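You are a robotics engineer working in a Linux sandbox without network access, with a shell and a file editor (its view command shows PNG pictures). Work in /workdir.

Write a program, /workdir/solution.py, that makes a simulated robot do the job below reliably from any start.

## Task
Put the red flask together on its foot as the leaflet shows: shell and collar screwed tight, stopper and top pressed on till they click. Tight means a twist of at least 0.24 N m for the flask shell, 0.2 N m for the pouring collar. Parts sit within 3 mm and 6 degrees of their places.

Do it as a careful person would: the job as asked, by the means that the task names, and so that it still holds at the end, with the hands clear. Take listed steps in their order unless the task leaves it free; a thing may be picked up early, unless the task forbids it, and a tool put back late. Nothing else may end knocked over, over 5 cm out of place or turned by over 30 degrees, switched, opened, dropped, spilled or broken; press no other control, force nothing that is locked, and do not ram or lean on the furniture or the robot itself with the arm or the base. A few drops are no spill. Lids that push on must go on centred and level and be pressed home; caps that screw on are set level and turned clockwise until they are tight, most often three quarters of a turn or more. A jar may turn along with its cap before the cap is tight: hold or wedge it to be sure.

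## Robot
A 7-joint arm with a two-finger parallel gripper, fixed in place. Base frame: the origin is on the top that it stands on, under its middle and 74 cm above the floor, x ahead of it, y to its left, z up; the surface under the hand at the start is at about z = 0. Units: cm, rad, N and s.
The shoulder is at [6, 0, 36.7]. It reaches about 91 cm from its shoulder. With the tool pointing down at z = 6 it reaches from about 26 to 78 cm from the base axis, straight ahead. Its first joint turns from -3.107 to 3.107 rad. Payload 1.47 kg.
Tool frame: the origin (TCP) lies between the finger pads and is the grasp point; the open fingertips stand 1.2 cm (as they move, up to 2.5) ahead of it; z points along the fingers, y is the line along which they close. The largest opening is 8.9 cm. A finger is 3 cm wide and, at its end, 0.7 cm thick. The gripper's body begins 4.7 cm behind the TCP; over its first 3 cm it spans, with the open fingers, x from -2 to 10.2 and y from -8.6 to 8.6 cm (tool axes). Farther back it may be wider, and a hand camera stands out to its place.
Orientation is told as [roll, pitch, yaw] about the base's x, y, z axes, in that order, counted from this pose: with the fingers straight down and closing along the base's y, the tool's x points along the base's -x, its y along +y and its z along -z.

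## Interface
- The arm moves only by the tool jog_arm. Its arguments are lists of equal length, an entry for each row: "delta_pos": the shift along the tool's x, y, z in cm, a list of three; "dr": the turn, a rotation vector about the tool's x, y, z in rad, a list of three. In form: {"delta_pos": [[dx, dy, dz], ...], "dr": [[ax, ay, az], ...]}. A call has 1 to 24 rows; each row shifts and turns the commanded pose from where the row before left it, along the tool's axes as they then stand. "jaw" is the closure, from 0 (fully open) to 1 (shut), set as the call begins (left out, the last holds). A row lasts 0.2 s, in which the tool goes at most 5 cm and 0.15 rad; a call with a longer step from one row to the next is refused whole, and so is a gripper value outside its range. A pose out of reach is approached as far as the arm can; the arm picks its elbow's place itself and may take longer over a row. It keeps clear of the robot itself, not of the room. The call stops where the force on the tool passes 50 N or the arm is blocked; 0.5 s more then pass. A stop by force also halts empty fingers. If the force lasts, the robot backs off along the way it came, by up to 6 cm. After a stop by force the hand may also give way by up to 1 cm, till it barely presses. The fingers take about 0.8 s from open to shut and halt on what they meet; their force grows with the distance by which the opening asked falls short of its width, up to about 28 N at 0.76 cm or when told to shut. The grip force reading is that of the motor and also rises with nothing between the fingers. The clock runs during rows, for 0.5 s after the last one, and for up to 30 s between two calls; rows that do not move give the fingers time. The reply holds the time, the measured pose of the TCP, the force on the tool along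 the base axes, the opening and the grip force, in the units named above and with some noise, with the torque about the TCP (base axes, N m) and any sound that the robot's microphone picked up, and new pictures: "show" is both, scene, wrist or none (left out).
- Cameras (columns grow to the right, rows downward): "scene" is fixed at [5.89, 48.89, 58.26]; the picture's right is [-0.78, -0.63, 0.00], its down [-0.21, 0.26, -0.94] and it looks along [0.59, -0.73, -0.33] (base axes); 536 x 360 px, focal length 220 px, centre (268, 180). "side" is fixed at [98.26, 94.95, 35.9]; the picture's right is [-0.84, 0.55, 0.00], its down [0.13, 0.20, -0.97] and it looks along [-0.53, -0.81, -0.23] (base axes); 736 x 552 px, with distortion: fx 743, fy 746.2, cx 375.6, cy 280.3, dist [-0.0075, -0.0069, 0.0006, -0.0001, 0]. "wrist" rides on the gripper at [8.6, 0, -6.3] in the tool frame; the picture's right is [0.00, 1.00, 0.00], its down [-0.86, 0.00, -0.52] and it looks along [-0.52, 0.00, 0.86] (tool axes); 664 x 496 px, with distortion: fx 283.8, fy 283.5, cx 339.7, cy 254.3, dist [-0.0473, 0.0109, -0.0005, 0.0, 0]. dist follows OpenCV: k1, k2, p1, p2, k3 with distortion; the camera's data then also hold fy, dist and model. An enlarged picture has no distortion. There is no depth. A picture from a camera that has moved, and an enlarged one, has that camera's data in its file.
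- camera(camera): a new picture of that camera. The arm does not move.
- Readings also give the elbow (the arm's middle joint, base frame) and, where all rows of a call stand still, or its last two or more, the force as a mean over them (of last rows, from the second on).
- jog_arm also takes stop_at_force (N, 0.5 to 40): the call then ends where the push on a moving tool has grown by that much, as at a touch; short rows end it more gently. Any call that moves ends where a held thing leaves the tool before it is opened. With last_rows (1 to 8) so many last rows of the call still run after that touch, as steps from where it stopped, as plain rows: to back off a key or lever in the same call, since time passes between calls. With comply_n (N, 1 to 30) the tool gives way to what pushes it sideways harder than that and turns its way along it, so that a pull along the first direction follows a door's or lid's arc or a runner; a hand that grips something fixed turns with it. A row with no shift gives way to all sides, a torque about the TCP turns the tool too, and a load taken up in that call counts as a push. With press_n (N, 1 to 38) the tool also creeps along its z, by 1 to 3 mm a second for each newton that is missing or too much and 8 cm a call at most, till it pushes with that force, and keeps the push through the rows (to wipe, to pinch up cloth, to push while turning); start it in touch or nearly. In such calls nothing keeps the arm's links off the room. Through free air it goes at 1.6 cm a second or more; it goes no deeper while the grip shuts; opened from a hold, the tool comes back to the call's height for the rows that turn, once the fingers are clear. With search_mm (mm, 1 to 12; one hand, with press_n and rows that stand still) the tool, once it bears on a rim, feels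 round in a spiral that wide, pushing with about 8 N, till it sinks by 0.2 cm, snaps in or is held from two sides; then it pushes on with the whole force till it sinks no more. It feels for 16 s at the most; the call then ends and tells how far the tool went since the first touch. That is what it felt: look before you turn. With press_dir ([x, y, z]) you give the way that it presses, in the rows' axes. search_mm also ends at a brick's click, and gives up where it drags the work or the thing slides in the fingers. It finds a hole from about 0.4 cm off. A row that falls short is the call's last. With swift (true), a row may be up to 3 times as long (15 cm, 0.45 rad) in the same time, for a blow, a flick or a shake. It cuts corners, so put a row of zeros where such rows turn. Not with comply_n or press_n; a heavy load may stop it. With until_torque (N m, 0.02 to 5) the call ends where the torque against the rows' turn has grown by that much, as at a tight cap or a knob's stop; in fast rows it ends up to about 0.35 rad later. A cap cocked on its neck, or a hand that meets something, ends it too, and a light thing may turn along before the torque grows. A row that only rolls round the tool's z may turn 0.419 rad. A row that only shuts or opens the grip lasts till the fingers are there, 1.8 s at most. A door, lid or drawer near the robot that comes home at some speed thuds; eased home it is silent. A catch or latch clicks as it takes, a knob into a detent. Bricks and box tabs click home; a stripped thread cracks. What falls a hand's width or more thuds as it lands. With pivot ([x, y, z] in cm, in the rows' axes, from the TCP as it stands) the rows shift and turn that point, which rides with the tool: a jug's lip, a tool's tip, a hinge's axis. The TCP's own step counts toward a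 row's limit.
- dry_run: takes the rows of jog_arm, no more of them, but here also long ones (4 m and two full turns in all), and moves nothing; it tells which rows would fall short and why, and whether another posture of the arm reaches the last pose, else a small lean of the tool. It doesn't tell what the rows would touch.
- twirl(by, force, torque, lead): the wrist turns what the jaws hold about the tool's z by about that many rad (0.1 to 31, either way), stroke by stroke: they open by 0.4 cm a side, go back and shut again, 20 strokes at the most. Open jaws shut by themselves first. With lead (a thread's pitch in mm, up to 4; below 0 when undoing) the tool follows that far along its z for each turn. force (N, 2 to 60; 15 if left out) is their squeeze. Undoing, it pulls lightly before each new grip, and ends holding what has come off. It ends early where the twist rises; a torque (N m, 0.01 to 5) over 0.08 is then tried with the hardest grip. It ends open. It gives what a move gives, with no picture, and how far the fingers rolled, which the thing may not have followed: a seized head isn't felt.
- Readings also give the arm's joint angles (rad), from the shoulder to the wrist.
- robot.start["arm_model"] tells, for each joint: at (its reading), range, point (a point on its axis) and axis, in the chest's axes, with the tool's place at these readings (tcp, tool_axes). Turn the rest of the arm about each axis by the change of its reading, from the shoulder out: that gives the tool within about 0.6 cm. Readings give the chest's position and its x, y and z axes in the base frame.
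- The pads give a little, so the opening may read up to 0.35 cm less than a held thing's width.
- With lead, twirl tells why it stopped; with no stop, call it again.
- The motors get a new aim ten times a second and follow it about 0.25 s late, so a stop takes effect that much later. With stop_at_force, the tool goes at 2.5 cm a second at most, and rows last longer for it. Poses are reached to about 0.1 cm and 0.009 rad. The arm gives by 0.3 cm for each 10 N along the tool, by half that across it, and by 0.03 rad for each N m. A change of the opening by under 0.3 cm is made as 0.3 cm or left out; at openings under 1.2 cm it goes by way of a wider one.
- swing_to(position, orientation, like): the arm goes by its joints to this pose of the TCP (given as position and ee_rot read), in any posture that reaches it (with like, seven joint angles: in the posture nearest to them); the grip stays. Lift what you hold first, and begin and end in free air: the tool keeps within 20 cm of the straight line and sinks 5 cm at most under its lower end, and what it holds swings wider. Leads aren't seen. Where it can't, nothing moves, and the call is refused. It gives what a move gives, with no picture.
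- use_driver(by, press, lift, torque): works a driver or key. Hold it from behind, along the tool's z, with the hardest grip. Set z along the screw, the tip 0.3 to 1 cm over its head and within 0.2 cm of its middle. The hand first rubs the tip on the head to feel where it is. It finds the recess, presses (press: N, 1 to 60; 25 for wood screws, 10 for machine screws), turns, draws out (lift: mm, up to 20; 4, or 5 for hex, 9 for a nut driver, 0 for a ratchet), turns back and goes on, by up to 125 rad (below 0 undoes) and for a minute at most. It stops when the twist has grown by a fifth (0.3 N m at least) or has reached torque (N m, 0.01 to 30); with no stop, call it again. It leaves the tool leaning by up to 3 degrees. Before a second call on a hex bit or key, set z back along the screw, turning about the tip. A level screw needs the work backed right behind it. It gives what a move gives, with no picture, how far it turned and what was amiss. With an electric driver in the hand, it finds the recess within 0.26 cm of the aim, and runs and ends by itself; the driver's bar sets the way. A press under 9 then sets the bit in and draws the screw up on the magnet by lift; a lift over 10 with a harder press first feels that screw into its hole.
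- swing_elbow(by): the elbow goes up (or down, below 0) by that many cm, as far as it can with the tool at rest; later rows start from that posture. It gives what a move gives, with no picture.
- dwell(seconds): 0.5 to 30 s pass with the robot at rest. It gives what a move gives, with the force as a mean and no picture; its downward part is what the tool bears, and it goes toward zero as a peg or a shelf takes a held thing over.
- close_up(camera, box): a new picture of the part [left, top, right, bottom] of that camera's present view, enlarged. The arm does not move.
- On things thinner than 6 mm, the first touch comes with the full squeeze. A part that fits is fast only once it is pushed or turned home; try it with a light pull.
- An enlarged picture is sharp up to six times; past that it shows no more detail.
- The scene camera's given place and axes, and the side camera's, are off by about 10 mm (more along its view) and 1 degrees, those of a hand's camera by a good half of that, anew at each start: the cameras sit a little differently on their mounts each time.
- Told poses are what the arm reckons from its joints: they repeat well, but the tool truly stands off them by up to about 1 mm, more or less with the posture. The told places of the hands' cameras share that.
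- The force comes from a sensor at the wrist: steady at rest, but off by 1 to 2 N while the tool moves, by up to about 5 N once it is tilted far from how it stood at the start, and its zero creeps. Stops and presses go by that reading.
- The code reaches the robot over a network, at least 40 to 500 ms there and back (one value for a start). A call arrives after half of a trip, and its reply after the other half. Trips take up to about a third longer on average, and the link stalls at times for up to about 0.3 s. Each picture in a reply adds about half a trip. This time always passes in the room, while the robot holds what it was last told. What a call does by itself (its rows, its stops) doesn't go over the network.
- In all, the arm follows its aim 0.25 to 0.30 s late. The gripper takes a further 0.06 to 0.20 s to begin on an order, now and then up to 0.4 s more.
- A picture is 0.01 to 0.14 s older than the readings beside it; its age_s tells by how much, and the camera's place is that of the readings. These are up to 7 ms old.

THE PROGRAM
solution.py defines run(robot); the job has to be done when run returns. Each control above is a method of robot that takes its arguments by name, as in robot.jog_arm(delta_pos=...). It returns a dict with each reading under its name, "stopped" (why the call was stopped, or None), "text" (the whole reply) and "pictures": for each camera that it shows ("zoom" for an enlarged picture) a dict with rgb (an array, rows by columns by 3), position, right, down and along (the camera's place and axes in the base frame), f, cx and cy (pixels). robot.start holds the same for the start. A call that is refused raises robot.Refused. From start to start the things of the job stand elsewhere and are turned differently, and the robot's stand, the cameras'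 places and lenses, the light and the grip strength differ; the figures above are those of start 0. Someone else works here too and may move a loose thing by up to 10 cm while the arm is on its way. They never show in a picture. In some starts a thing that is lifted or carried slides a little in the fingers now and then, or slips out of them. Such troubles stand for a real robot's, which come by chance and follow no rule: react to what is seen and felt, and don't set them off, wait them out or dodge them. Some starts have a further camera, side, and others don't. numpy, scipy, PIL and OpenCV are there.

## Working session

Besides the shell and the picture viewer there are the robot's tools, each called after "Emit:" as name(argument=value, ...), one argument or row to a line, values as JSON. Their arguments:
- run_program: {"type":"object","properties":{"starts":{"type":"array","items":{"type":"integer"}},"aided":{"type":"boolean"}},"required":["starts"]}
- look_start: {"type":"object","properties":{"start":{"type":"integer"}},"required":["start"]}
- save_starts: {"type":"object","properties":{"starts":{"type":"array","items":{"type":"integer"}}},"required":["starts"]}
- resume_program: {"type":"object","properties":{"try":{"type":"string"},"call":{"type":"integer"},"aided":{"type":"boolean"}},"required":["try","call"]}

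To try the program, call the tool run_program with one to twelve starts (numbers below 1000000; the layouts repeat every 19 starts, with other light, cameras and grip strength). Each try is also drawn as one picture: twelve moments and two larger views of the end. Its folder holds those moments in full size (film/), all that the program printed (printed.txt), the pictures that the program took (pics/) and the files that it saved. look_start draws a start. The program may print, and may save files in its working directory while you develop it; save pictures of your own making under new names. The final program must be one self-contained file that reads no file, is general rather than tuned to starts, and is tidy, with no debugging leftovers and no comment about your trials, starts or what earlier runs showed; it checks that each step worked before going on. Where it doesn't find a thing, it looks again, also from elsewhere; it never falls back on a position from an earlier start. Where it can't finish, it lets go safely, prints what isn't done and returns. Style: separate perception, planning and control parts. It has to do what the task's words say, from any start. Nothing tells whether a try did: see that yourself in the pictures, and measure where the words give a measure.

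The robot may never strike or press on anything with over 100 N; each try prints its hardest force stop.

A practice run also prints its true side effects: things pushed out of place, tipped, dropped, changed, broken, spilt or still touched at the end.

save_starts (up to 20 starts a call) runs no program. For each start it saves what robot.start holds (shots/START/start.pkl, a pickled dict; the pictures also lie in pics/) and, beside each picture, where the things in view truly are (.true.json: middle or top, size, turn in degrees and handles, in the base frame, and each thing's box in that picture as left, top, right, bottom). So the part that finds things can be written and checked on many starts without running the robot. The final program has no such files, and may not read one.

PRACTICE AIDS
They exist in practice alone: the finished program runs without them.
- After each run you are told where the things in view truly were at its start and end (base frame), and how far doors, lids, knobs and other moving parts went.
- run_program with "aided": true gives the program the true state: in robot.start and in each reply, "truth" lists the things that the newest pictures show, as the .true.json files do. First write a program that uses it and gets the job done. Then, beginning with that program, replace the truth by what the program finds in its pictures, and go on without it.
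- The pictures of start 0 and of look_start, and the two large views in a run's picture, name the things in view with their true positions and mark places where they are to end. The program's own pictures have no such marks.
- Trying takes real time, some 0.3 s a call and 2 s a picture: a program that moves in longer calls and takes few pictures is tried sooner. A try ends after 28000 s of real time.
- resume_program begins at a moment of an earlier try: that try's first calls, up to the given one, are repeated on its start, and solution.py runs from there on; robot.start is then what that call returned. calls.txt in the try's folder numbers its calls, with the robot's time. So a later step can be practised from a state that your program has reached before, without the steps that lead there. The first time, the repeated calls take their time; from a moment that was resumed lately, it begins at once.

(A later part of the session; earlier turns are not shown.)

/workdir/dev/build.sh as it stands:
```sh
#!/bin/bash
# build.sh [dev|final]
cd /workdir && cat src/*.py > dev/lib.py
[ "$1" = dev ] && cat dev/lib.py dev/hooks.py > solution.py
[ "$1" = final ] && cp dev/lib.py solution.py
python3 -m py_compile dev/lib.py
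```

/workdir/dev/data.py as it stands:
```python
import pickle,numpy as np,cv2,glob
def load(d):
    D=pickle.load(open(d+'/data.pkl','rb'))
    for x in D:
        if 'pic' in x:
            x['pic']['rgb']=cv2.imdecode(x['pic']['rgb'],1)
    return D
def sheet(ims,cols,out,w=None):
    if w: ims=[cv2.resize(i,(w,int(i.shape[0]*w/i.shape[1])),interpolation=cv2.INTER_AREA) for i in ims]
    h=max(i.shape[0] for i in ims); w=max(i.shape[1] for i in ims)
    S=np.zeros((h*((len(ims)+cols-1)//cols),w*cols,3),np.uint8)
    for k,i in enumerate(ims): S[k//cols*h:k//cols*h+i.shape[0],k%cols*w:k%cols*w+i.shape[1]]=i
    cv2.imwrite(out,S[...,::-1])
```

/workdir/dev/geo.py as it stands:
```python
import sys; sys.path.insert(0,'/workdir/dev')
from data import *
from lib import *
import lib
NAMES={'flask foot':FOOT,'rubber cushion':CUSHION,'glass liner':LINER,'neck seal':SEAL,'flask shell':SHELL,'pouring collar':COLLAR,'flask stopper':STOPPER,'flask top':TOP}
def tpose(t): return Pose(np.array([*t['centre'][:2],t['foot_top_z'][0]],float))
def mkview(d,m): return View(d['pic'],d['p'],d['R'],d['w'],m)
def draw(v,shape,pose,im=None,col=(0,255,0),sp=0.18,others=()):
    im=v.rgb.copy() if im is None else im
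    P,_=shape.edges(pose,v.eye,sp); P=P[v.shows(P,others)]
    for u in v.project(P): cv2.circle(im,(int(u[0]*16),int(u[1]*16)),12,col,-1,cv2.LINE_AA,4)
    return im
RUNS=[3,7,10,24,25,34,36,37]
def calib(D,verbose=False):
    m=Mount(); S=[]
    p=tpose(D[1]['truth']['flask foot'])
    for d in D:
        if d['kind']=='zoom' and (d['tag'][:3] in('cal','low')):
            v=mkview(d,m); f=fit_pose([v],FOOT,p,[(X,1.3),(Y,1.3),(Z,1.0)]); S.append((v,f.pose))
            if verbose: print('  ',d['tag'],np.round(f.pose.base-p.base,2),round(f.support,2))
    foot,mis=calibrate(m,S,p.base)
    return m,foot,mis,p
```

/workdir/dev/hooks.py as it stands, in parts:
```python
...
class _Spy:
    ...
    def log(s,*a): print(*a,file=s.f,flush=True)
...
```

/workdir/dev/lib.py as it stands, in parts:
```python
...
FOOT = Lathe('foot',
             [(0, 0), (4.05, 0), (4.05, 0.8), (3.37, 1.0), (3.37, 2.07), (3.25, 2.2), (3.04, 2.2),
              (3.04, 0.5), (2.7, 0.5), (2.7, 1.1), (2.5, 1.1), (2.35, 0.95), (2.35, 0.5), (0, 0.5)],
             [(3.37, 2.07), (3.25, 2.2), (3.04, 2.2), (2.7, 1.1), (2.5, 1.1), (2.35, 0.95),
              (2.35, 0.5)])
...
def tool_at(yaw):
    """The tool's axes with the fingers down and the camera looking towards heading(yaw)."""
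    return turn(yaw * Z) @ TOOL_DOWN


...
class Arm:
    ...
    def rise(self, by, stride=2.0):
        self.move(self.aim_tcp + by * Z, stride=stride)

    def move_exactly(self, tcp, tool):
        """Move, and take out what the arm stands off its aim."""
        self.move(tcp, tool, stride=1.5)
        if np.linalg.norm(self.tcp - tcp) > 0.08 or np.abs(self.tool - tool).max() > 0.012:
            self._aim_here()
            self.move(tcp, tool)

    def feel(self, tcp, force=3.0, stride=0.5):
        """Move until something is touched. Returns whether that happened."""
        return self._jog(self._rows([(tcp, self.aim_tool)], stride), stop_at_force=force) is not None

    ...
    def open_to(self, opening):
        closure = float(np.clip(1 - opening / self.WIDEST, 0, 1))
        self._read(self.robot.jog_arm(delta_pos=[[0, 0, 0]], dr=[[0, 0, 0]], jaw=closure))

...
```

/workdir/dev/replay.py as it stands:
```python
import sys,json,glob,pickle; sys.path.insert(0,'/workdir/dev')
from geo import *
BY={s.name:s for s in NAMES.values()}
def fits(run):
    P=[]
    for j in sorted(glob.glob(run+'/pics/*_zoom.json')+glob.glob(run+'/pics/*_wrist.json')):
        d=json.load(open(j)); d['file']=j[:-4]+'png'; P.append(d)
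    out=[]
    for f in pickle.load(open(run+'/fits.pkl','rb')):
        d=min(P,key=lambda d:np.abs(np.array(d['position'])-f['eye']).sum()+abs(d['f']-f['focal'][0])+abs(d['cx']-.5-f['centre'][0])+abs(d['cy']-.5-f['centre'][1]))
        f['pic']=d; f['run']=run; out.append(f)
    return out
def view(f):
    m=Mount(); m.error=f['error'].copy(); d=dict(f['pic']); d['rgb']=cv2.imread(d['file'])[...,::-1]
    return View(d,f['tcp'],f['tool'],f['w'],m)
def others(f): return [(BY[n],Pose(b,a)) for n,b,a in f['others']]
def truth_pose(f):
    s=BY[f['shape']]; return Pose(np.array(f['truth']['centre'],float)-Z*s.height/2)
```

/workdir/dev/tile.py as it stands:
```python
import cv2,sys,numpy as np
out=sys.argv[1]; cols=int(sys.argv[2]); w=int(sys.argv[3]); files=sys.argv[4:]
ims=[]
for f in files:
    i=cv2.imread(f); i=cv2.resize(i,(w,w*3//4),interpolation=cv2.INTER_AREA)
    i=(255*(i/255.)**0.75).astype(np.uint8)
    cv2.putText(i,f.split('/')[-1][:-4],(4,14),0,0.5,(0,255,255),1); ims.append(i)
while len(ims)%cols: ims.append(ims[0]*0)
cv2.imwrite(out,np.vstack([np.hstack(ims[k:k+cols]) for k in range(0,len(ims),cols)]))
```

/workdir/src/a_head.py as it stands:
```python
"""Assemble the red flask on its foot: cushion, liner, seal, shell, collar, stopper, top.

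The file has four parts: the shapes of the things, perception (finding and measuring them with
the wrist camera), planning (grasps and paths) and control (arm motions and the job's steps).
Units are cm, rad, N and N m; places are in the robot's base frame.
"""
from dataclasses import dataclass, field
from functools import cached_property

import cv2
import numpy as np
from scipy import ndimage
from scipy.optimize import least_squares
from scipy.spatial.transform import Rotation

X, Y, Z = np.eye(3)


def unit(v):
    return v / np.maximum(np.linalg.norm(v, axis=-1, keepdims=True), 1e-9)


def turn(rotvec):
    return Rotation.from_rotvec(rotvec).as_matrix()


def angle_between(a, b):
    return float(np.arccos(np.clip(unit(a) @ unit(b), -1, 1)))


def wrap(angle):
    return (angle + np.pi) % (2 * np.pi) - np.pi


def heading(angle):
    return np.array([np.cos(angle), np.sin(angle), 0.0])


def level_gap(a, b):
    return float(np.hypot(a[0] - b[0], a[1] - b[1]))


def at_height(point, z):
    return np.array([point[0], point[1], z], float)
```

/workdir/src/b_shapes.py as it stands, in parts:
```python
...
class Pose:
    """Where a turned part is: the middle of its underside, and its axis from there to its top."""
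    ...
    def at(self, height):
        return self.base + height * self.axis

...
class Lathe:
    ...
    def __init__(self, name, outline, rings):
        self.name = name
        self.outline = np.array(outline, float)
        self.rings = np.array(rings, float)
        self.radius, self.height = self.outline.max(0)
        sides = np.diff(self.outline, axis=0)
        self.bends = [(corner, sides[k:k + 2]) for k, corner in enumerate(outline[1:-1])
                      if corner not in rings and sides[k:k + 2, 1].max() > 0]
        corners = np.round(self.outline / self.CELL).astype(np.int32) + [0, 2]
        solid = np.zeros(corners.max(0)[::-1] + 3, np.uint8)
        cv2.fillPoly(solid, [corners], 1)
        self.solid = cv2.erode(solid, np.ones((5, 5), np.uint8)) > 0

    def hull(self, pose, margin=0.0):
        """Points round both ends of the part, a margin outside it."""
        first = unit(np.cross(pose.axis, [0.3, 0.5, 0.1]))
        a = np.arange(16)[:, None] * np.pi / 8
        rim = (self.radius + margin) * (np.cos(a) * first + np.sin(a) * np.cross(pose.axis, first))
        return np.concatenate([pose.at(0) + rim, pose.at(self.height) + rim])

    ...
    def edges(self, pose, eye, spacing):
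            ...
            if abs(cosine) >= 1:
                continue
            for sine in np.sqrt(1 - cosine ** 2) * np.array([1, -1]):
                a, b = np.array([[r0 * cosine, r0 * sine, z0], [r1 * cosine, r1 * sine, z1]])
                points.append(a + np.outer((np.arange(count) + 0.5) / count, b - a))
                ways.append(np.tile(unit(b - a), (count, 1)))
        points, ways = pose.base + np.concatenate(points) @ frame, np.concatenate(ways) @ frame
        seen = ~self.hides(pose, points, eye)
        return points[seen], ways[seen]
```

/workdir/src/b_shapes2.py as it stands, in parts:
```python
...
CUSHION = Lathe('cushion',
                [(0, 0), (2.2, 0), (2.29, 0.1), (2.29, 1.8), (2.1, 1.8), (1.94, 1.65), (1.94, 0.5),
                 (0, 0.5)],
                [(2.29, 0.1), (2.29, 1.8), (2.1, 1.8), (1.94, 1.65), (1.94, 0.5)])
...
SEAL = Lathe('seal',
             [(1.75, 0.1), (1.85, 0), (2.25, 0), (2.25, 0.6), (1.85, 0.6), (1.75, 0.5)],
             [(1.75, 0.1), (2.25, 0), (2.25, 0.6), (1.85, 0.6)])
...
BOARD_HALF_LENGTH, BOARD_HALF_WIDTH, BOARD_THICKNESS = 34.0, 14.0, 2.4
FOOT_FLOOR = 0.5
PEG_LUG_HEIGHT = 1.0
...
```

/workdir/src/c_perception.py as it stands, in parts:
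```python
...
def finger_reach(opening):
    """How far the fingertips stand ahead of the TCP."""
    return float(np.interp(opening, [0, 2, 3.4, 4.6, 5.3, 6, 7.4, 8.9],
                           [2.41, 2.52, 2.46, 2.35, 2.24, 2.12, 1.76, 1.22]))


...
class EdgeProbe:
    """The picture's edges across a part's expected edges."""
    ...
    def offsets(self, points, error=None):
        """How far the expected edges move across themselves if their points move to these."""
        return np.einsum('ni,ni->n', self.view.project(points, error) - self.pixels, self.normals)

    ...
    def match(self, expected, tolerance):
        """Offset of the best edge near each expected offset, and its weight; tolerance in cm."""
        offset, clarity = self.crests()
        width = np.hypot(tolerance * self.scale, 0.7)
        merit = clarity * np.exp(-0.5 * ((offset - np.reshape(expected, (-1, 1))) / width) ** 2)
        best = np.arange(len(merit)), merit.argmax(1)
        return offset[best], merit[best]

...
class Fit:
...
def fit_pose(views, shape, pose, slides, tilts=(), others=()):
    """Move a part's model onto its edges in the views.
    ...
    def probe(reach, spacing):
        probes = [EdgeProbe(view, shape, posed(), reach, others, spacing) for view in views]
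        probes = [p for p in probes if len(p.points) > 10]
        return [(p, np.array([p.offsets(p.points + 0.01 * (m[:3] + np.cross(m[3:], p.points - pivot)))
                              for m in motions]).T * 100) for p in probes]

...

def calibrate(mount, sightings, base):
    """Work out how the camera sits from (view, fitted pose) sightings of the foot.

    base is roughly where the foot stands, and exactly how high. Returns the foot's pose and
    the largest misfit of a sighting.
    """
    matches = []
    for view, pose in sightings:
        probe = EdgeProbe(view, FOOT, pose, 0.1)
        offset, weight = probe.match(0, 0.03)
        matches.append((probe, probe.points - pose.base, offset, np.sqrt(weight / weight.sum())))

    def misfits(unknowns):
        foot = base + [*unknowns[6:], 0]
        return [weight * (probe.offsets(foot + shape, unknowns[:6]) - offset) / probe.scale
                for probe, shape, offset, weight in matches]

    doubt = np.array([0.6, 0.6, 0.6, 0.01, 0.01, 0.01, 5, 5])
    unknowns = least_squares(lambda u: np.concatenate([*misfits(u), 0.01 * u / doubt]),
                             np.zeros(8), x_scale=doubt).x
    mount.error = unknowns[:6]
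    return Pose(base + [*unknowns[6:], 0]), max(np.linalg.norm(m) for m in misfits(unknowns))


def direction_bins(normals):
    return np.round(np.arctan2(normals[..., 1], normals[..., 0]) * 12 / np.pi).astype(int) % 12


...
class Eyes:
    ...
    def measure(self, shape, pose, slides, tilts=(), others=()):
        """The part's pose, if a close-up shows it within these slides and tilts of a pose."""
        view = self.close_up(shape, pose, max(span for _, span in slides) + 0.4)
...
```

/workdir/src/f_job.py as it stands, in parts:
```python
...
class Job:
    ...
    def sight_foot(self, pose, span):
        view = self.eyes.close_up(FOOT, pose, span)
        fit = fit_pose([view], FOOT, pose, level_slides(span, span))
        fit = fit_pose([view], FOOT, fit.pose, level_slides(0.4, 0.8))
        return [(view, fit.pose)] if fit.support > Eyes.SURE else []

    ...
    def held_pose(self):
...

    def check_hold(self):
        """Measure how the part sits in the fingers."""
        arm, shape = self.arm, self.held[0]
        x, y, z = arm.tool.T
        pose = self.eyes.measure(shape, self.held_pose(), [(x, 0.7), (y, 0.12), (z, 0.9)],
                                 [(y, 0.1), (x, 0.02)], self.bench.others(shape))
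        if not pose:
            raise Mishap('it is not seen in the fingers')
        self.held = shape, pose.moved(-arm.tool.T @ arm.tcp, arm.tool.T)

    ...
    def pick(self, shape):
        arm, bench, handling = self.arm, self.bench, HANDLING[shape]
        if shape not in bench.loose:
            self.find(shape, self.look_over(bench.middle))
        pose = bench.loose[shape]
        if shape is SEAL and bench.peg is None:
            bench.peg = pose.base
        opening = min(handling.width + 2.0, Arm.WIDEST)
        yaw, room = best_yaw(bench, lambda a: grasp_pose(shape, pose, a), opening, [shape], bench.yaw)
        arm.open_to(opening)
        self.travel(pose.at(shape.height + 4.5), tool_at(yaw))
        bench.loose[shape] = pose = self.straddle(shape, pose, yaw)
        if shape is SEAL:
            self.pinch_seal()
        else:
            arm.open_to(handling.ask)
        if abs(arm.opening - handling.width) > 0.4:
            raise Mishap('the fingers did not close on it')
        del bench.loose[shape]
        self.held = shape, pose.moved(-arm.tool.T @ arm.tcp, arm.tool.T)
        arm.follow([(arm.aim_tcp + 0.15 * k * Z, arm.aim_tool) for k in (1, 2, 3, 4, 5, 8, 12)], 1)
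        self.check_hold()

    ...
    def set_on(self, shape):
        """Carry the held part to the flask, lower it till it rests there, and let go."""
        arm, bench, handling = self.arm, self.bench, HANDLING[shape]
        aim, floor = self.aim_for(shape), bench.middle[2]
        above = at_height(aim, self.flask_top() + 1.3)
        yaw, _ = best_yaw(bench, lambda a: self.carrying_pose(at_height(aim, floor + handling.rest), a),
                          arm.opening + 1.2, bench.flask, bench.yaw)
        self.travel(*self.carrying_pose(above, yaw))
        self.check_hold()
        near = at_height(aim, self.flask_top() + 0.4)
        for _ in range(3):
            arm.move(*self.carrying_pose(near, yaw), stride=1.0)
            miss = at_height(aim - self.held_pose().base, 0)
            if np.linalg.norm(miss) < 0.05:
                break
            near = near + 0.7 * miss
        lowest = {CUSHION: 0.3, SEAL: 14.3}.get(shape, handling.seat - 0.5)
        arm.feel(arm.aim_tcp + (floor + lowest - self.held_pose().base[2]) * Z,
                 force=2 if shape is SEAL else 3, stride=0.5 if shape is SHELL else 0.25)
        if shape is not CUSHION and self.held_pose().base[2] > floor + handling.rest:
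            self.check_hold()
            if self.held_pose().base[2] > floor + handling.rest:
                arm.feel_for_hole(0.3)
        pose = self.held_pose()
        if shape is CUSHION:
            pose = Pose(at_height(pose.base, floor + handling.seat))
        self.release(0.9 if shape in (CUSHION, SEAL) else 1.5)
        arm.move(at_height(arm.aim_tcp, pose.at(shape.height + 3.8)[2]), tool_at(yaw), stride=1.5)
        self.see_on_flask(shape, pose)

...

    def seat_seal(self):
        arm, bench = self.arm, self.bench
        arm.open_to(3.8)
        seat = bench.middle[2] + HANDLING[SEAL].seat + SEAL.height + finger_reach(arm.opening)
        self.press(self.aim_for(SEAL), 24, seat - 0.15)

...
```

View /tmp/a.png

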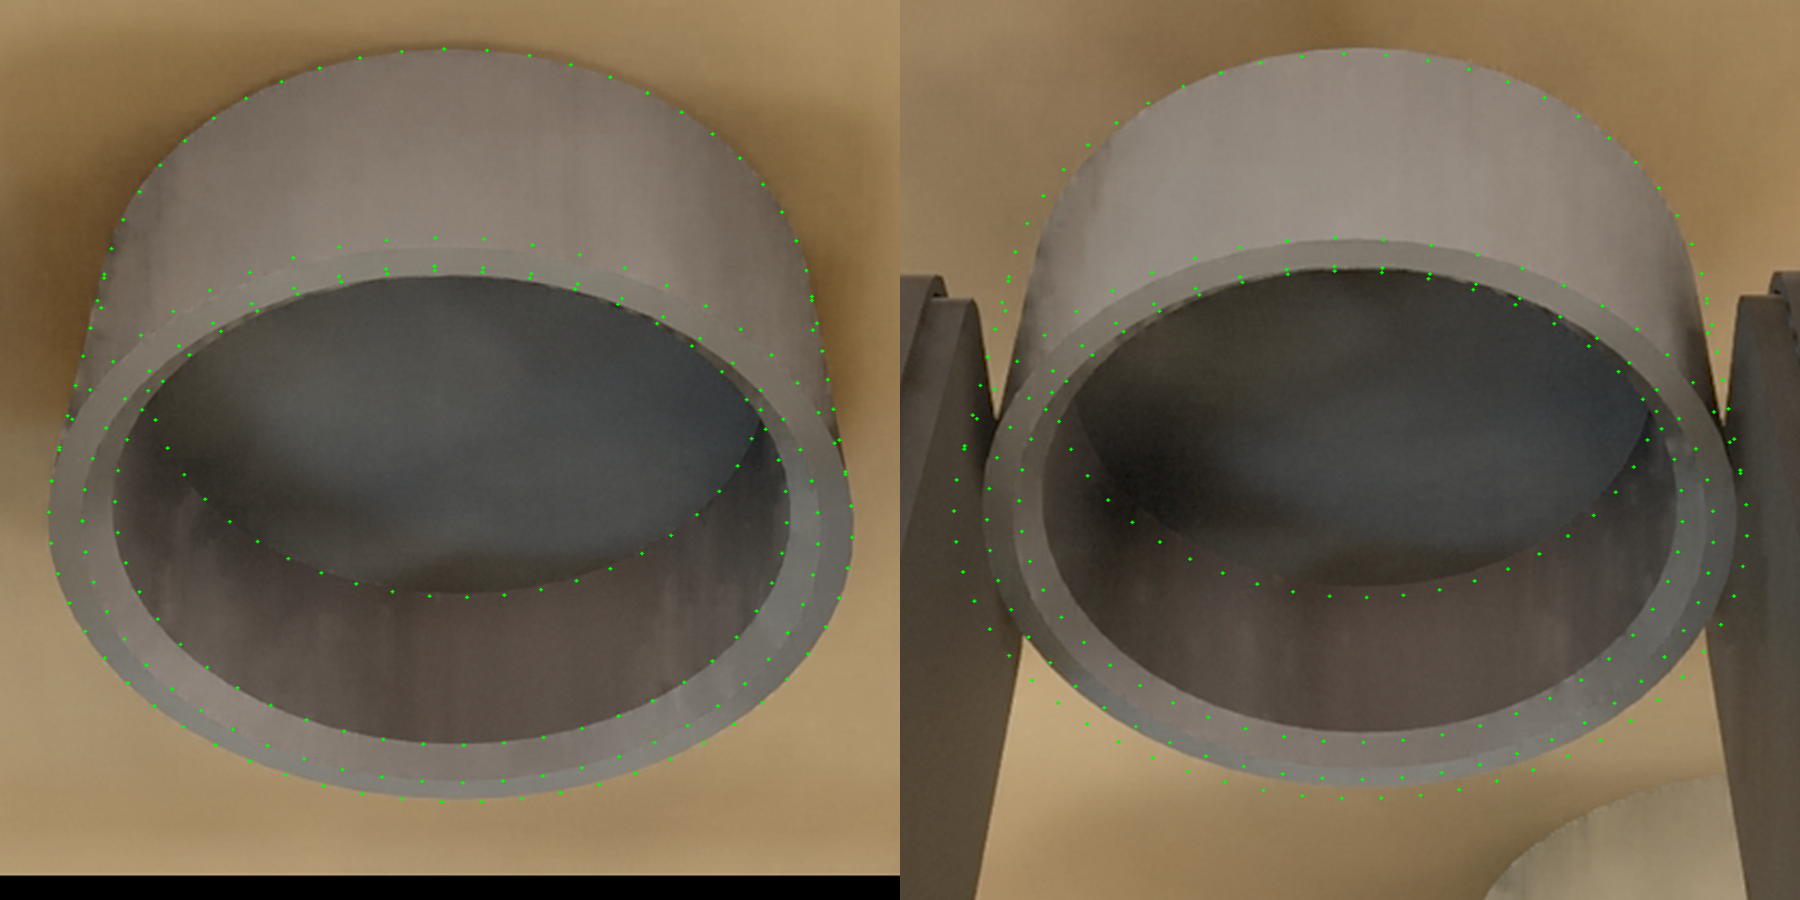

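```bash
cd /workdir; python3 - <<'E'
import re
def sub(f,a,b):
    s=open(f).read(); assert s.count(a)==1,(f,a,s.count(a)); open(f,'w').write(s.replace(a,b))
sub('src/a_head.py','from dataclasses','from copy import copy\nfrom dataclasses')
sub('src/b_shapes.py',"""        self.radius, self.height = self.outline.max(0)
""","""        self.radius, self.height = self.outline.max(0)
        self.squash = np.zeros((3, 3))
""")
sub('src/b_shapes.py',"""    def hull(self""",'''    def squeezed(self, direction, width):
        """The same part, pressed oval to this width along a direction."""
        oval = copy(self)
        oval.squash = np.outer(direction, direction) * max(1 - width / 2 / self.radius, 0)
        return oval

    def hull(self''')
sub('src/b_shapes.py',"        return points[seen], ways[seen]","        return (points - (points - pose.base) @ self.squash)[seen], ways[seen]")
sub('src/f_job.py',"""        pose = self.eyes.measure(shape, self.held_pose(), [(x, 0.7), (y, 0.12), (z, 0.9)],""",
"""        model = shape.squeezed(y, arm.opening) if shape in (CUSHION, SEAL) else shape
        pose = self.eyes.measure(model, self.held_pose(), [(x, 0.7), (y, 0.15), (z, 0.9)],""")
sub('src/f_job.py',"""    def seat_seal(self):""",'''    def seat_cushion(self):
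        """Press the cushion down by its floor, drawing it to the middle of the foot."""
        arm, bench = self.arm, self.bench
        arm.open_to(0)
        floor = bench.flask[CUSHION].at(CUSHION_FLOOR)
        arm.move_exactly(at_height(floor, arm.aim_tcp[2]), tool_at(arm.yaw))
        arm.feel(at_height(arm.aim_tcp, floor[2] + finger_reach(0) - 0.6), force=2, stride=0.25)
        if level_gap(floor, bench.middle) > 0.15:
            arm.feel(at_height(bench.middle + 0.3 * (bench.middle - floor), arm.aim_tcp[2] - 0.1), 6, 0.1)
            arm.feel(arm.aim_tcp - 0.8 * Z, force=3, stride=0.2)
        arm.rise(2.5, stride=1.0)
        arm.open_to(6.0)

    def seat_seal(self):''')
sub('src/f_job.py',"""        if shape is SEAL:
            self.seat_seal()""","""        if shape is CUSHION:
            self.seat_cushion()
        elif shape is SEAL:
            self.seat_seal()""")
sub('src/b_shapes2.py',"FOOT_FLOOR = 0.5","FOOT_FLOOR = CUSHION_FLOOR = 0.5")
E
dev/build.sh dev
cat > /tmp/t.py <<'E'
import sys; sys.path.insert(0,'/workdir/dev')
from replay import *
F=[f for f in fits('runs/018_start3') if f['n'] in (37,40,44,46)]
for f in F:
    v=view(f); s=BY[f['shape']]; g=Pose(*f['guess'])
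    if f['n']>40: s=s.squeezed(v.tool[:,1],f['w'])
    if f['n']==44: rel=v.tool.T@(g.base-v.tcp)
    if f['n']==46: g=Pose(v.tcp+v.tool@rel,-v.tool[:,2])
    x,y,z=v.tool.T
    for tl in ((),[(y,.1),(x,.02)]):
        r=fit_pose([v],s,g,[(x,.7),(y,.15),(z,.9)],tl,others=others(f)); print(f['n'],round(r.support,2),np.round(v.tool.T@(r.pose.base-g.base),2),np.round(v.tool.T@r.pose.axis,3))
E
OMP_NUM_THREADS=1 python3 /tmp/t.py
```

```text
37 0.62 [-0.17 -0.06 -0.  ] [ 0.  0. -1.]
37 0.69 [-0.12 -0.07 -0.05] [-0.019  0.004 -1.   ]
40 0.58 [-0.07  0.02 -0.04] [ 0.  0. -1.]
40 0.67 [-0.01  0.02 -0.09] [-0.02   0.004 -1.   ]
44 0.55 [0.03 0.05 0.03] [-0.  0. -1.]
44 0.69 [ 0.13  0.05 -0.04] [-0.025  0.003 -1.   ]
46 0.58 [ 0.01  0.1  -0.01] [ 0. -0. -1.]
46 0.73 [ 0.1   0.1  -0.08] [-0.024  0.004 -1.   ]
```

```bash
cd /workdir; cat > /tmp/t.py <<'E'
import sys; sys.path.insert(0,'/workdir/dev')
from geo import *
D=load('runs/017_start3'); print([(d['kind'],d['tag']) for d in D][:60])
for r in RUNS:
    D=load(f'runs/017_start{r}'); m,foot,mis,p=calib(D); print(r,np.round(m.error,3),round(mis,3))
    line=''
    for d in D:
        if d['kind']!='zoom' or d['tag'][:2]!='at' and d['tag']!='low': continue
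        name=d['tag'].split(' ',1)[-1].split('_',1)[-1]
        c=[n for n in NAMES if name in n] or ['flask foot']
        s=NAMES[c[0]]; g=tpose(d['truth'][c[0]]); v=mkview(d,m); x,y,z=v.tool.T
        f0=fit_pose([v],s,g,[(x,.4),(y,.4),(z,.3)])
        f=fit_pose([v],s,f0.pose,[(x,.3),(y,.2),(z,.3)],[(y,.05),(x,.03)])
        a=v.tool.T@f.pose.axis
        line+=f' {s.name[:4]} {a[0]*1000:.0f},{a[1]*1000:.0f} ({f0.support:.2f}>{f.support:.2f})'
    print('  ',line)
E
OMP_NUM_THREADS=1 python3 /tmp/t.py
```

```text
[('wide', 'look0'), ('wide', 'look1'), ('wide', 'look2'), ('wide', 'cal0'), ('zoom', 'cal0'), ('wide', 'cal1'), ('zoom', 'cal1'), ('wide', 'cal2'), ('zoom', 'cal2'), ('wide', 'cal3'), ('zoom', 'cal3'), ('wide', 'low'), ('zoom', 'low'), ('touch', 'touch'), ('wide', 'hover rubber cushion'), ('zoom', 'hover rubber cushion'), ('zoom', 'at rubber cushion'), ('wide', 'hover glass liner'), ('zoom', 'hover glass liner'), ('zoom', 'at glass liner'), ('wide', 'hover neck seal'), ('zoom', 'hover neck seal'), ('zoom', 'at neck seal'), ('wide', 'hover flask shell'), ('zoom', 'hover flask shell'), ('zoom', 'at flask shell'), ('wide', 'hover pouring collar'), ('zoom', 'hover pouring collar'), ('zoom', 'at pouring collar'), ('wide', 'hover flask stopper'), ('zoom', 'hover flask stopper'), ('zoom', 'at flask stopper'), ('wide', 'hover flask top'), ('zoom', 'hover flask top'), ('zoom', 'at flask top')]
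3 [ 0.545  0.142  0.063  0.009 -0.009 -0.   ] 0.014
    foot 1,1 (0.70>0.69) cush 2,1 (0.68>0.68) line 3,1 (0.66>0.67) seal -1,2 (0.74>0.74) shel -0,-0 (0.75>0.75) coll 1,2 (0.76>0.76) stop 4,1 (0.66>0.66) top 1,1 (0.68>0.68)
7 [-0.452 -0.709  0.818 -0.001 -0.002  0.002] 0.021
    foot 6,-1 (0.65>0.65) cush 8,-3 (0.66>0.67) line 7,-2 (0.63>0.63) seal 5,-5 (0.74>0.73) shel 3,-2 (0.70>0.72) coll 8,1 (0.72>0.72) stop 11,-0 (0.70>0.72) top 7,-3 (0.66>0.67)
10 [ 0.9    0.499 -0.172  0.001 -0.005 -0.001] 0.015
    foot -3,-0 (0.63>0.63) cush -1,-0 (0.67>0.67) line -1,2 (0.61>0.62) seal -5,2 (0.71>0.71) shel -4,1 (0.68>0.70) coll -4,0 (0.72>0.72) stop -1,2 (0.67>0.66) top -5,2 (0.69>0.70)
24 [-0.184  0.337  0.352  0.013 -0.003 -0.001] 0.014
    foot -3,-1 (0.65>0.66) cush -0,-1 (0.68>0.68) line -0,-0 (0.63>0.63) seal -3,-2 (0.72>0.73) shel -2,1 (0.70>0.73) coll -1,2 (0.72>0.72) stop 2,1 (0.65>0.65) top -2,2 (0.68>0.70)
25 [-0.01  -0.09   0.055 -0.004  0.003  0.   ] 0.015
    foot 1,-6 (0.66>0.67) cush 1,-7 (0.68>0.68) line 2,-7 (0.65>0.65) seal -3,-6 (0.73>0.73) shel -0,-7 (0.75>0.75) coll 2,-6 (0.71>0.72) stop 5,-7 (0.66>0.67) top -2,-4 (0.69>0.70)
34 [-0.262  0.074  0.614  0.007 -0.011 -0.001] 0.019
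    foot 1,1 (0.69>0.69) cush 2,0 (0.65>0.64) line 1,1 (0.65>0.66) seal -1,3 (0.72>0.73) shel 2,2 (0.73>0.75) coll -1,3 (0.73>0.74) stop 2,3 (0.67>0.68) top -0,4 (0.68>0.70)
36 [-0.173  0.234  0.181  0.002 -0.01  -0.   ] 0.015
    foot 4,-3 (0.69>0.69) cush 2,-6 (0.68>0.68) line 1,-3 (0.61>0.62) seal -1,-3 (0.73>0.73) shel 0,-5 (0.73>0.74) coll 0,-3 (0.72>0.72) stop 4,-3 (0.67>0.68) top -0,-6 (0.66>0.66)
37 [ 0.334 -0.452  0.107 -0.001  0.006  0.001] 0.014
    foot 2,2 (0.67>0.67) cush 3,1 (0.70>0.70) line 4,2 (0.60>0.62) seal -0,4 (0.76>0.76) shel 0,1 (0.71>0.72) coll 2,2 (0.74>0.74) stop 4,3 (0.67>0.67) top 2,3 (0.67>0.67)
```

```bash
cd /workdir; cat > dev/sub.py <<'E'
def sub(f,a,b):
    f='/workdir/src/'+f if '/' not in f else f
    s=open(f).read(); assert s.count(a)==1,(f,a,s.count(a)); open(f,'w').write(s.replace(a,b))
E
python3 - <<'E'
import sys; sys.path.insert(0,'dev')
from sub import sub
s=open('src/c_perception.py').read()
a=s.index('def calibrate('); b=s.index('def direction_bins')
s=s[:a]+'''class Sighting:
    """The foot's edges as one view shows them."""

    def __init__(self, view, pose):
        self.probe = EdgeProbe(view, FOOT, pose, 0.1)
        self.points = self.probe.points - pose.base
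        self.offset, weight = self.probe.match(0, 0.03)
        self.weight = np.sqrt(weight / weight.sum()) / self.probe.scale

    def misfit(self, base, error):
        return self.weight * (self.probe.offsets(base + self.points, error) - self.offset)


def calibrate(mount, sightings, base):
    """Work out how the camera sits from sightings of the foot.

    base is roughly where the foot stands, and exactly how high. Returns the foot's pose and
    the largest misfit of a sighting.
    """
    def misfits(unknowns):
        return [sighting.misfit(base + [*unknowns[6:], 0], unknowns[:6]) for sighting in sightings]

    doubt = np.array([0.6, 0.6, 0.6, 0.01, 0.01, 0.01, 5, 5])
    unknowns = least_squares(lambda u: np.concatenate([*misfits(u), 0.01 * u / doubt]),
                             np.zeros(8), x_scale=doubt).x
    mount.error = unknowns[:6]
    return Pose(base + [*unknowns[6:], 0]), max(np.linalg.norm(m) for m in misfits(unknowns))


'''+s[b:]
open('src/c_perception.py','w').write(s)
sub('f_job.py','return [(view, fit.pose)] if','return [Sighting(view, fit.pose)] if')
sub('dev/geo.py','S.append((v,f.pose))','S.append(Sighting(v,f.pose))')
E
dev/build.sh dev
```

```text
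(no output)
```

Emit:
run_program(
  starts=[3],
  aided=true,
)

```text
start 3: the program ran to its end; ended at 140 s after 85 calls; force stops 0; side effects: none; picture: runs/019_start3/film.png
truly, at the start (base frame, cm): rubber cushion middle [61.0, 25.2, 3.3], turned -135.0 degrees; glass liner middle [51.5, -1.3, 9.3], turned -135.0 degrees; neck seal middle [67.7, 31.2, 3.7], turned -135.0 degrees; flask shell middle [43.7, -9.1, 9.8], turned -135.0 degrees; pouring collar middle [42.6, 7.6, 3.7], turned -135.0 degrees; flask stopper middle [36.3, 1.2, 4.2], turned -135.0 degrees; flask top middle [70.9, 21.0, 4.8], turned -135.0 degrees; flask foot middle [56.1, 11.8, 3.5], turned -135.0 degrees; flask board middle [56.1, 11.8, 1.8], turned -135.0 degrees
truly, at the end (base frame, cm): rubber cushion middle [55.9, 11.9, 3.8], turned -134.0 degrees; glass liner middle [56.0, 11.8, 10.9], turned -85.0 degrees; neck seal middle [67.7, 31.2, 3.7], turned -135.0 degrees; flask shell middle [43.7, -9.1, 9.8], turned -135.0 degrees; pouring collar middle [42.6, 7.6, 3.7], turned -135.0 degrees; flask stopper middle [36.3, 1.2, 4.2], turned -135.0 degrees; flask top middle [70.9, 21.0, 4.8], turned -135.0 degrees; flask foot middle [56.0, 11.8, 3.5], turned -135.0 degrees; flask board middle [56.1, 11.8, 1.8], turned -135.0 degrees; flask leaflet middle [90.9, 10.7, 13.3], turned -135.0 degrees
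Not done: liner, seal, shell, collar, stopper, top (the liner could not be fitted).
```

```bash
cd /workdir; cat > dev/L.sh <<'E'
#!/bin/bash
# L.sh run from-pattern [lines]
d=$(ls -d /workdir/runs/$1* | tail -1); awk -v p="$2" '$0~p{f=1} f' $d/log.txt | head -${3:-60} | sed 's/jog_a //; s/stop_at_force/saf/; s/ Tz=-\?0.0[01]\? / /; s/, /,/g; s/ t=[0-9.]*//' | cut -c1-${4:-190}
E
chmod +x dev/L.sh; dev/L.sh 019 MOUNT 85
```

```text
   MOUNT [ 0.456  0.143  0.003  0.01  -0.005 -0.001] foot [56.03335862 11.91976583  2.4       ] back [ 0.7193398  -0.69465837 -0.        ]
== install cushion (call 34)
== pick cushion (call 34)
35 jaw=0.26 n=1 p=[56.0,11.95,10.3] e=[0.0,0.0,-0.77] F=[0.3,0.0,-0.1] w=6.56 g=0.0 j7=-2.101
36 n=12 p=[60.83,25.54,8.68] e=[-0.002,0.0,-0.77] F=[0.2,0.0,-0.2] w=6.56 g=0.0 j7=-1.868
   FIT@37 cushion 0.69 base [60.99,25.31,2.37] axis [0.0,0.0,1.0] moved [-0.26,-0.07,0.06] err [-0.01,0.11,-0.03] tilt 0
38 n=1 p=[61.0,25.34,8.74] e=[0.0,0.0,-0.77] F=[-0.1,-0.1,-0.2] w=6.56 g=0.0 j7=-1.871
39 saf=4 n=7 p=[61.04,25.37,5.61] e=[0.0,0.0,-0.77] F=[0.4,0.0,0.0] w=6.56 g=0.1 j7=-1.864
   FIT@40 cushion 0.69 base [60.98,25.33,2.4] axis [0.0,0.0,1.0] moved [0.02,0.01,-0.03] err [-0.02,0.13,0.0] tilt 0
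41 n=1 p=[60.89,25.28,5.61] e=[0.0,0.0,-0.77] F=[0.5,0.1,0.1] w=6.56 g=0.1 j7=-1.864
42 jaw=0.52 n=1 p=[60.91,25.27,5.66] e=[0.0,0.0,-0.77] F=[0.3,0.0,0.9] w=4.35 g=0.7 j7=-1.864
43 n=7 p=[60.94,25.27,7.43] e=[0.0,0.0,-0.77] F=[0.3,0.0,-0.6] w=4.32 g=1.6 j7=-1.866
   FIT@44 cushion 0.69 base [60.96,25.35,4.24] axis [0.004,-0.005,1.0] moved [0.05,-0.02,-0.07] err [-0.03,0.14,0.04] tilt 0
== set_on cushion (call 44)
45 n=11 p=[56.02,11.91,9.06] e=[0.0,-0.009,-0.77] F=[0.5,0.2,-0.3] w=4.32 g=2.1 j7=-2.061
   FIT@46 cushion 0.72 base [56.02,11.98,5.84] axis [-0.002,-0.0,1.0] moved [0.04,-0.01,0.03] err [-0.08,0.18,0.04] tilt 1
47 n=1 p=[56.04,11.93,8.13] e=[0.0,-0.009,-0.77] F=[0.2,0.3,-0.2] w=4.32 g=1.8 j7=-2.056
48 n=1 p=[56.01,11.79,8.17] e=[0.0,-0.009,-0.77] F=[0.3,0.0,-0.1] w=4.32 g=1.7 j7=-2.059
49 n=1 p=[56.11,11.87,8.16] e=[0.0,-0.009,-0.77] F=[0.3,0.1,-0.2] w=4.32 g=1.5 j7=-2.058
50 saf=3 n=9 p=[56.15,11.86,6.96] e=[0.0,-0.009,-0.77] F=[0.4,0.0,0.4] w=4.32 g=1.5 j7=-2.054 TOUCH
51 jaw=0.41 n=1 p=[56.03,11.88,6.96] e=[0.0,-0.009,-0.77] F=[0.5,-0.1,-0.1] w=5.24 g=0.0 j7=-2.053
52 n=2 p=[56.1,11.87,8.51] e=[0.0,0.0,-0.77] F=[0.4,0.1,-0.1] w=5.24 g=0.1 j7=-2.066
   FIT@53 cushion 0.73 base [56.03,11.86,2.89] axis [0.001,-0.002,1.0] moved [0.04,-0.14,0.01] err [-0.07,0.16,-0.01] tilt 0
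== fasten cushion (call 53)
54 jaw=1.0 n=1 p=[56.1,11.86,8.47] e=[0.0,0.0,-0.77] F=[0.2,0.0,0.2] w=0.0 g=22.9 j7=-2.066
55 n=1 p=[56.1,11.86,8.47] e=[0.0,0.0,-0.77] F=[0.2,0.1,-0.2] w=0.0 g=22.4 j7=-2.066
56 saf=2 n=14 p=[56.05,11.88,5.8] e=[0.0,0.0,-0.77] F=[0.6,0.2,0.3] w=0.0 g=22.6 j7=-2.056 TOUCH
57 n=3 p=[56.04,11.92,8.29] e=[0.0,0.0,-0.77] F=[0.4,-0.1,0.0] w=0.0 g=22.5 j7=-2.059
58 jaw=0.33 n=1 p=[56.07,11.92,8.28] e=[0.0,0.0,-0.77] F=[0.3,-0.1,0.0] w=6.05 g=0.0 j7=-2.059
== is_home cushion (call 58)
59 n=1 p=[56.08,11.9,8.5] e=[0.0,0.0,-0.77] F=[0.3,-0.1,-0.4] w=6.05 g=0.0 j7=-2.059
   FIT@60 cushion 0.73 base [56.05,11.85,2.89] axis [0.0,-0.001,1.0] moved [-0.02,0.01,0.01] err [-0.05,0.15,-0.01] tilt 0
   HOME True
== install liner (call 60)
== pick liner (call 60)
61 jaw=0.15 n=1 p=[56.07,11.9,8.47] e=[0.0,0.0,-0.77] F=[0.5,-0.1,-0.2] w=7.53 g=0.1 j7=-2.059
62 n=12 p=[51.6,-1.09,20.66] e=[0.002,0.0,-1.642] F=[0.3,-0.1,0.2] w=7.53 g=0.0 j7=-1.524
   FIT@63 liner 0.62 base [51.46,-1.16,2.41] axis [0.0,0.0,1.0] moved [-0.05,-0.15,0.0] err [-0.04,0.14,-0.04] tilt 0
64 n=1 p=[51.48,-1.15,20.61] e=[0.002,0.0,-1.641] F=[0.4,0.2,0.0] w=7.53 g=0.0 j7=-1.525
65 saf=4 n=17 p=[51.43,-1.13,12.41] e=[0.0,0.0,-1.641] F=[0.4,0.0,0.1] w=7.53 g=0.0 j7=-1.525
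   FIT@66 liner 0.65 base [51.44,-1.17,2.41] axis [0.0,0.0,1.0] moved [-0.01,-0.01,0.01] err [-0.06,0.13,-0.04] tilt 0
67 jaw=0.44 n=1 p=[51.44,-1.12,12.45] e=[0.002,0.0,-1.641] F=[0.3,-0.2,0.2] w=5.37 g=16.3 j7=-1.525
68 n=7 p=[51.44,-1.12,14.26] e=[0.002,0.0,-1.641] F=[0.3,0.3,-1.5] w=5.37 g=16.2 j7=-1.525
   FIT@69 liner 0.59 base [51.43,-1.15,4.22] axis [0.006,-0.001,1.0] moved [0.02,-0.02,-0.0] err [-0.04,0.15,-0.03] tilt 0
== set_on liner (call 69)
70 n=11 p=[56.01,11.92,16.05] e=[0.012,0.002,-0.766] F=[0.5,-0.1,-1.2] w=5.37 g=16.4 j7=-2.065
   FIT@71 liner 0.62 base [56.13,11.98,6.05] axis [-0.002,-0.005,1.0] moved [-0.03,0.04,-0.04] err [-0.09,0.15,-0.0] tilt 0
72 n=1 p=[55.95,11.8,15.09] e=[0.011,0.002,-0.768] F=[0.3,0.1,-1.2] w=5.37 g=16.8 j7=-2.08
73 saf=3 n=9 p=[56.0,11.86,14.09] e=[0.011,0.002,-0.768] F=[0.3,0.0,0.1] w=5.37 g=16.7 j7=-2.075 TOUCH
   FIT@74 liner 0.62 base [56.15,11.96,4.08] axis [-0.005,-0.003,1.0] moved [0.01,0.06,0.01] err [-0.08,0.14,0.03] tilt 0
75 press_n=4 search_mm=3.0 n=2 p=[55.82,11.98,14.05] e=[-0.003,-0.007,-0.764] F=[1.5,-2.7,3.8] w=5.37 g=16.6 j7=-2.047 the tool went since the first touch: [-0.17,0.1,-0.04]
76 jaw=0.23 n=1 p=[55.83,12.01,14.05] e=[-0.005,-0.005,-0.763] F=[0.4,0.1,-0.3] w=6.89 g=0.1 j7=-2.049
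77 n=5 p=[55.87,12.14,21.36] e=[0.0,0.009,-0.771] F=[0.6,0.2,-0.3] w=6.89 g=0.1 j7=-2.084
   FIT@78 liner 0.63 base [55.92,11.9,4.02] axis [0.011,0.008,1.0] moved [0.0,-0.03,0.02] err [-0.01,0.15,-0.03] tilt 1
== fasten liner (call 78)
== is_home liner (call 78)
79 n=1 p=[55.93,12.04,21.31] e=[0.0,0.009,-0.773] F=[0.5,0.0,-0.2] w=6.89 g=0.0 j7=-2.086
   FIT@80 liner 0.62 base [55.92,11.89,4.03] axis [0.011,0.007,1.0] moved [-0.01,-0.01,-0.63] err [-0.01,0.13,-0.02] tilt 1
   HOME False
== fasten liner (call 80)
== is_home liner (call 80)
81 n=1 p=[55.92,12.06,21.3] e=[0.0,0.009,-0.771] F=[0.4,0.0,-0.5] w=6.89 g=0.0 j7=-2.086
   FIT@82 liner 0.63 base [55.92,11.89,4.03] axis [0.011,0.007,1.0] moved [0.01,0.01,-0.63] err [-0.0,0.14,-0.02] tilt 1
   HOME False
== fasten liner (call 82)
== is_home liner (call 82)
   FIT@83 liner 0.63 base [55.92,11.89,4.03] axis [0.011,0.007,1.0] moved [0.01,-0.0,-0.63] err [-0.0,0.14,-0.02] tilt 1
   HOME False
== fasten liner (call 83)
== is_home liner (call 83)
   FIT@84 liner 0.63 base [55.92,11.89,4.03] axis [0.011,0.007,1.0] moved [0.0,0.0,-0.63] err [-0.0,0.14,-0.03] tilt 1
   HOME False
== fasten liner (call 84)
== is_home liner (call 84)
   FIT@85 liner 0.63 base [55.91,11.89,4.03] axis [0.011,0.007,1.0] moved [0.01,-0.01,-0.63] err [-0.01,0.14,-0.02] tilt 1
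   HOME False
!! install Stuck('the liner could not be fitted')
cpu 18.183026415
```

```bash
cd /workdir; grep -n -i -A22 "def do_liner\|# liner\|'glass liner'" dev/aided1.py | head -120; ls runs
```

```text
130:    pick(a,'glass liner',5.6,5.9,5.0,17,F)
131-    a.z(12,step=0.3,stop_at_force=4);  a.jaw(7); a.z(24)
132-    pick(a,'neck seal',4.5,1.25,4.41,22,F)
133-    a.z(18.2,step=0.2,stop_at_force=2); a.log('seal down'); a.jaw(5.2); a.z(21); a.jaw(3.75)
134-    a.z(18,step=0.3,stop_at_force=2); press(a,F,30,18.55); a.z(24); a.look('neck seal')
135-    pick(a,'flask shell',4.6,1.6,0,34,F)
136-    a.z(17,step=0.5,stop_at_force=4); a.log('shell down')
137-    roll(a,-2.6-a.last['joint angles'][6]); r=roll(a,5.2,0.3,press_n=4,until_torque=0.15); 0
138-    for k in range(2):
139-        a.call('twirl',by=20,force=25,torque=0.35,lead=3); a.log('twirl'); a.sync()
140-        if 'twist' in a.last['text']: break
141-    a.z(26); roll(a,-2.1-a.last['joint angles'][6])
142-    pick(a,'pouring collar',5.3,1.7,0,24,F)
143-    a.z(18,step=0.3,stop_at_force=4); a.log('collar down')
144-    roll(a,-2.6-a.last['joint angles'][6]); r=roll(a,5.2,0.3,press_n=4,until_torque=0.15); 0
145-    for k in range(2):
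146-        a.call('twirl',by=22,force=25,torque=0.3,lead=3); a.log('twirl'); a.sync()
147-        if 'twist' in a.last['text']: break
148-    a.z(26); roll(a,-2.1-a.last['joint angles'][6])
149-    pick(a,'flask stopper',3.4,1.5,0,26,F)
150-    a.z(20,step=0.3,stop_at_force=3); a.log('stopper down'); a.jaw(4.5); a.z(24.5); a.jaw(1); a.z(22,step=0.3,stop_at_force=2); press(a,F,40,20); a.z(27)
151-    pick(a,'flask top',5.9,3,0,28,F)
152-    a.z(19,step=0.3,stop_at_force=3); a.log('top down'); a.jaw(7); a.z(25.5); a.jaw(2); a.z(22,step=0.3,stop_at_force=2); press(a,F,40,20); a.z(28); a.look('flask top','flask shell')
002_start8
003_start3
004_start3
005_start3
006_start3
007_start3
008_start3
009_start3
010_start3
011_start3
012_start3
013_start3
014_start0
014_start1
014_start2
014_start4
014_start5
014_start6
015_start0
015_start1
015_start16
016_start0
016_start1
016_start10
016_start11
016_start12
016_start13
016_start14
016_start2
016_start4
016_start7
016_start8
016_start9
017_start10
017_start24
017_start25
017_start3
017_start34
017_start36
017_start37
017_start7
018_start3
019_start3
```

```bash
cd /workdir; ls runs/016_start2; for r in 016_start2 016_start4 016_start7 016_start9 016_start12; do f=runs/$r/log.txt; [ -f $f ] || f=runs/$r/printed.txt; echo $r; grep -n -i -m3 "liner" $f | cut -c1-200; grep -m3 -A1 "stop_at_force.\{0,3\}4" $f | cut -c1-250; done; sed -n 1,60p dev/aided1.py | head -5
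```

```text
calls.txt
film
film.png
pics
printed.txt
solution.py
016_start2
4:   HAND glass liner lifted [ 0.03 -0.07  3.75] moved [-0.   -0.03  0.59] tilt 0 w 5.47 14.9 41.1
5:   NOT LIFTED glass liner
016_start4
016_start7
016_start9
016_start12
import numpy as np, cv2, pickle
from scipy.spatial.transform import Rotation as Rot
R0=np.diag([-1.,1.,-1.])
def rot_of(e): return Rot.from_euler('xyz',e).as_matrix()@R0
def tip(w): return float(np.interp(w,[0,2,3.4,4.6,5.3,6,7.4,8.9],[2.41,2.52,2.46,2.35,2.24,2.12,1.76,1.22]))
```

```bash
cd /workdir; python3 dev/tile.py /tmp/a.png 3 560 runs/019_start3/fit_060*.jpg runs/019_start3/fit_069*.jpg runs/019_start3/fit_074*.jpg; ls pics shots start0 start0/* | head -60 | tr '\n' ' '
```

```text
pics: leaf.png parts1.png parts2.png scenes_a.png scenes_b.png t1.png t2.png  shots: 0 1 10 11 12 13 14 15 16 17 18 2 3 4 5 6 7 8 9  start0: pics  start0/pics: 000_scene.json 000_scene.png 000_side.json 000_side.png 000_wrist.json 000_wrist.png 
```

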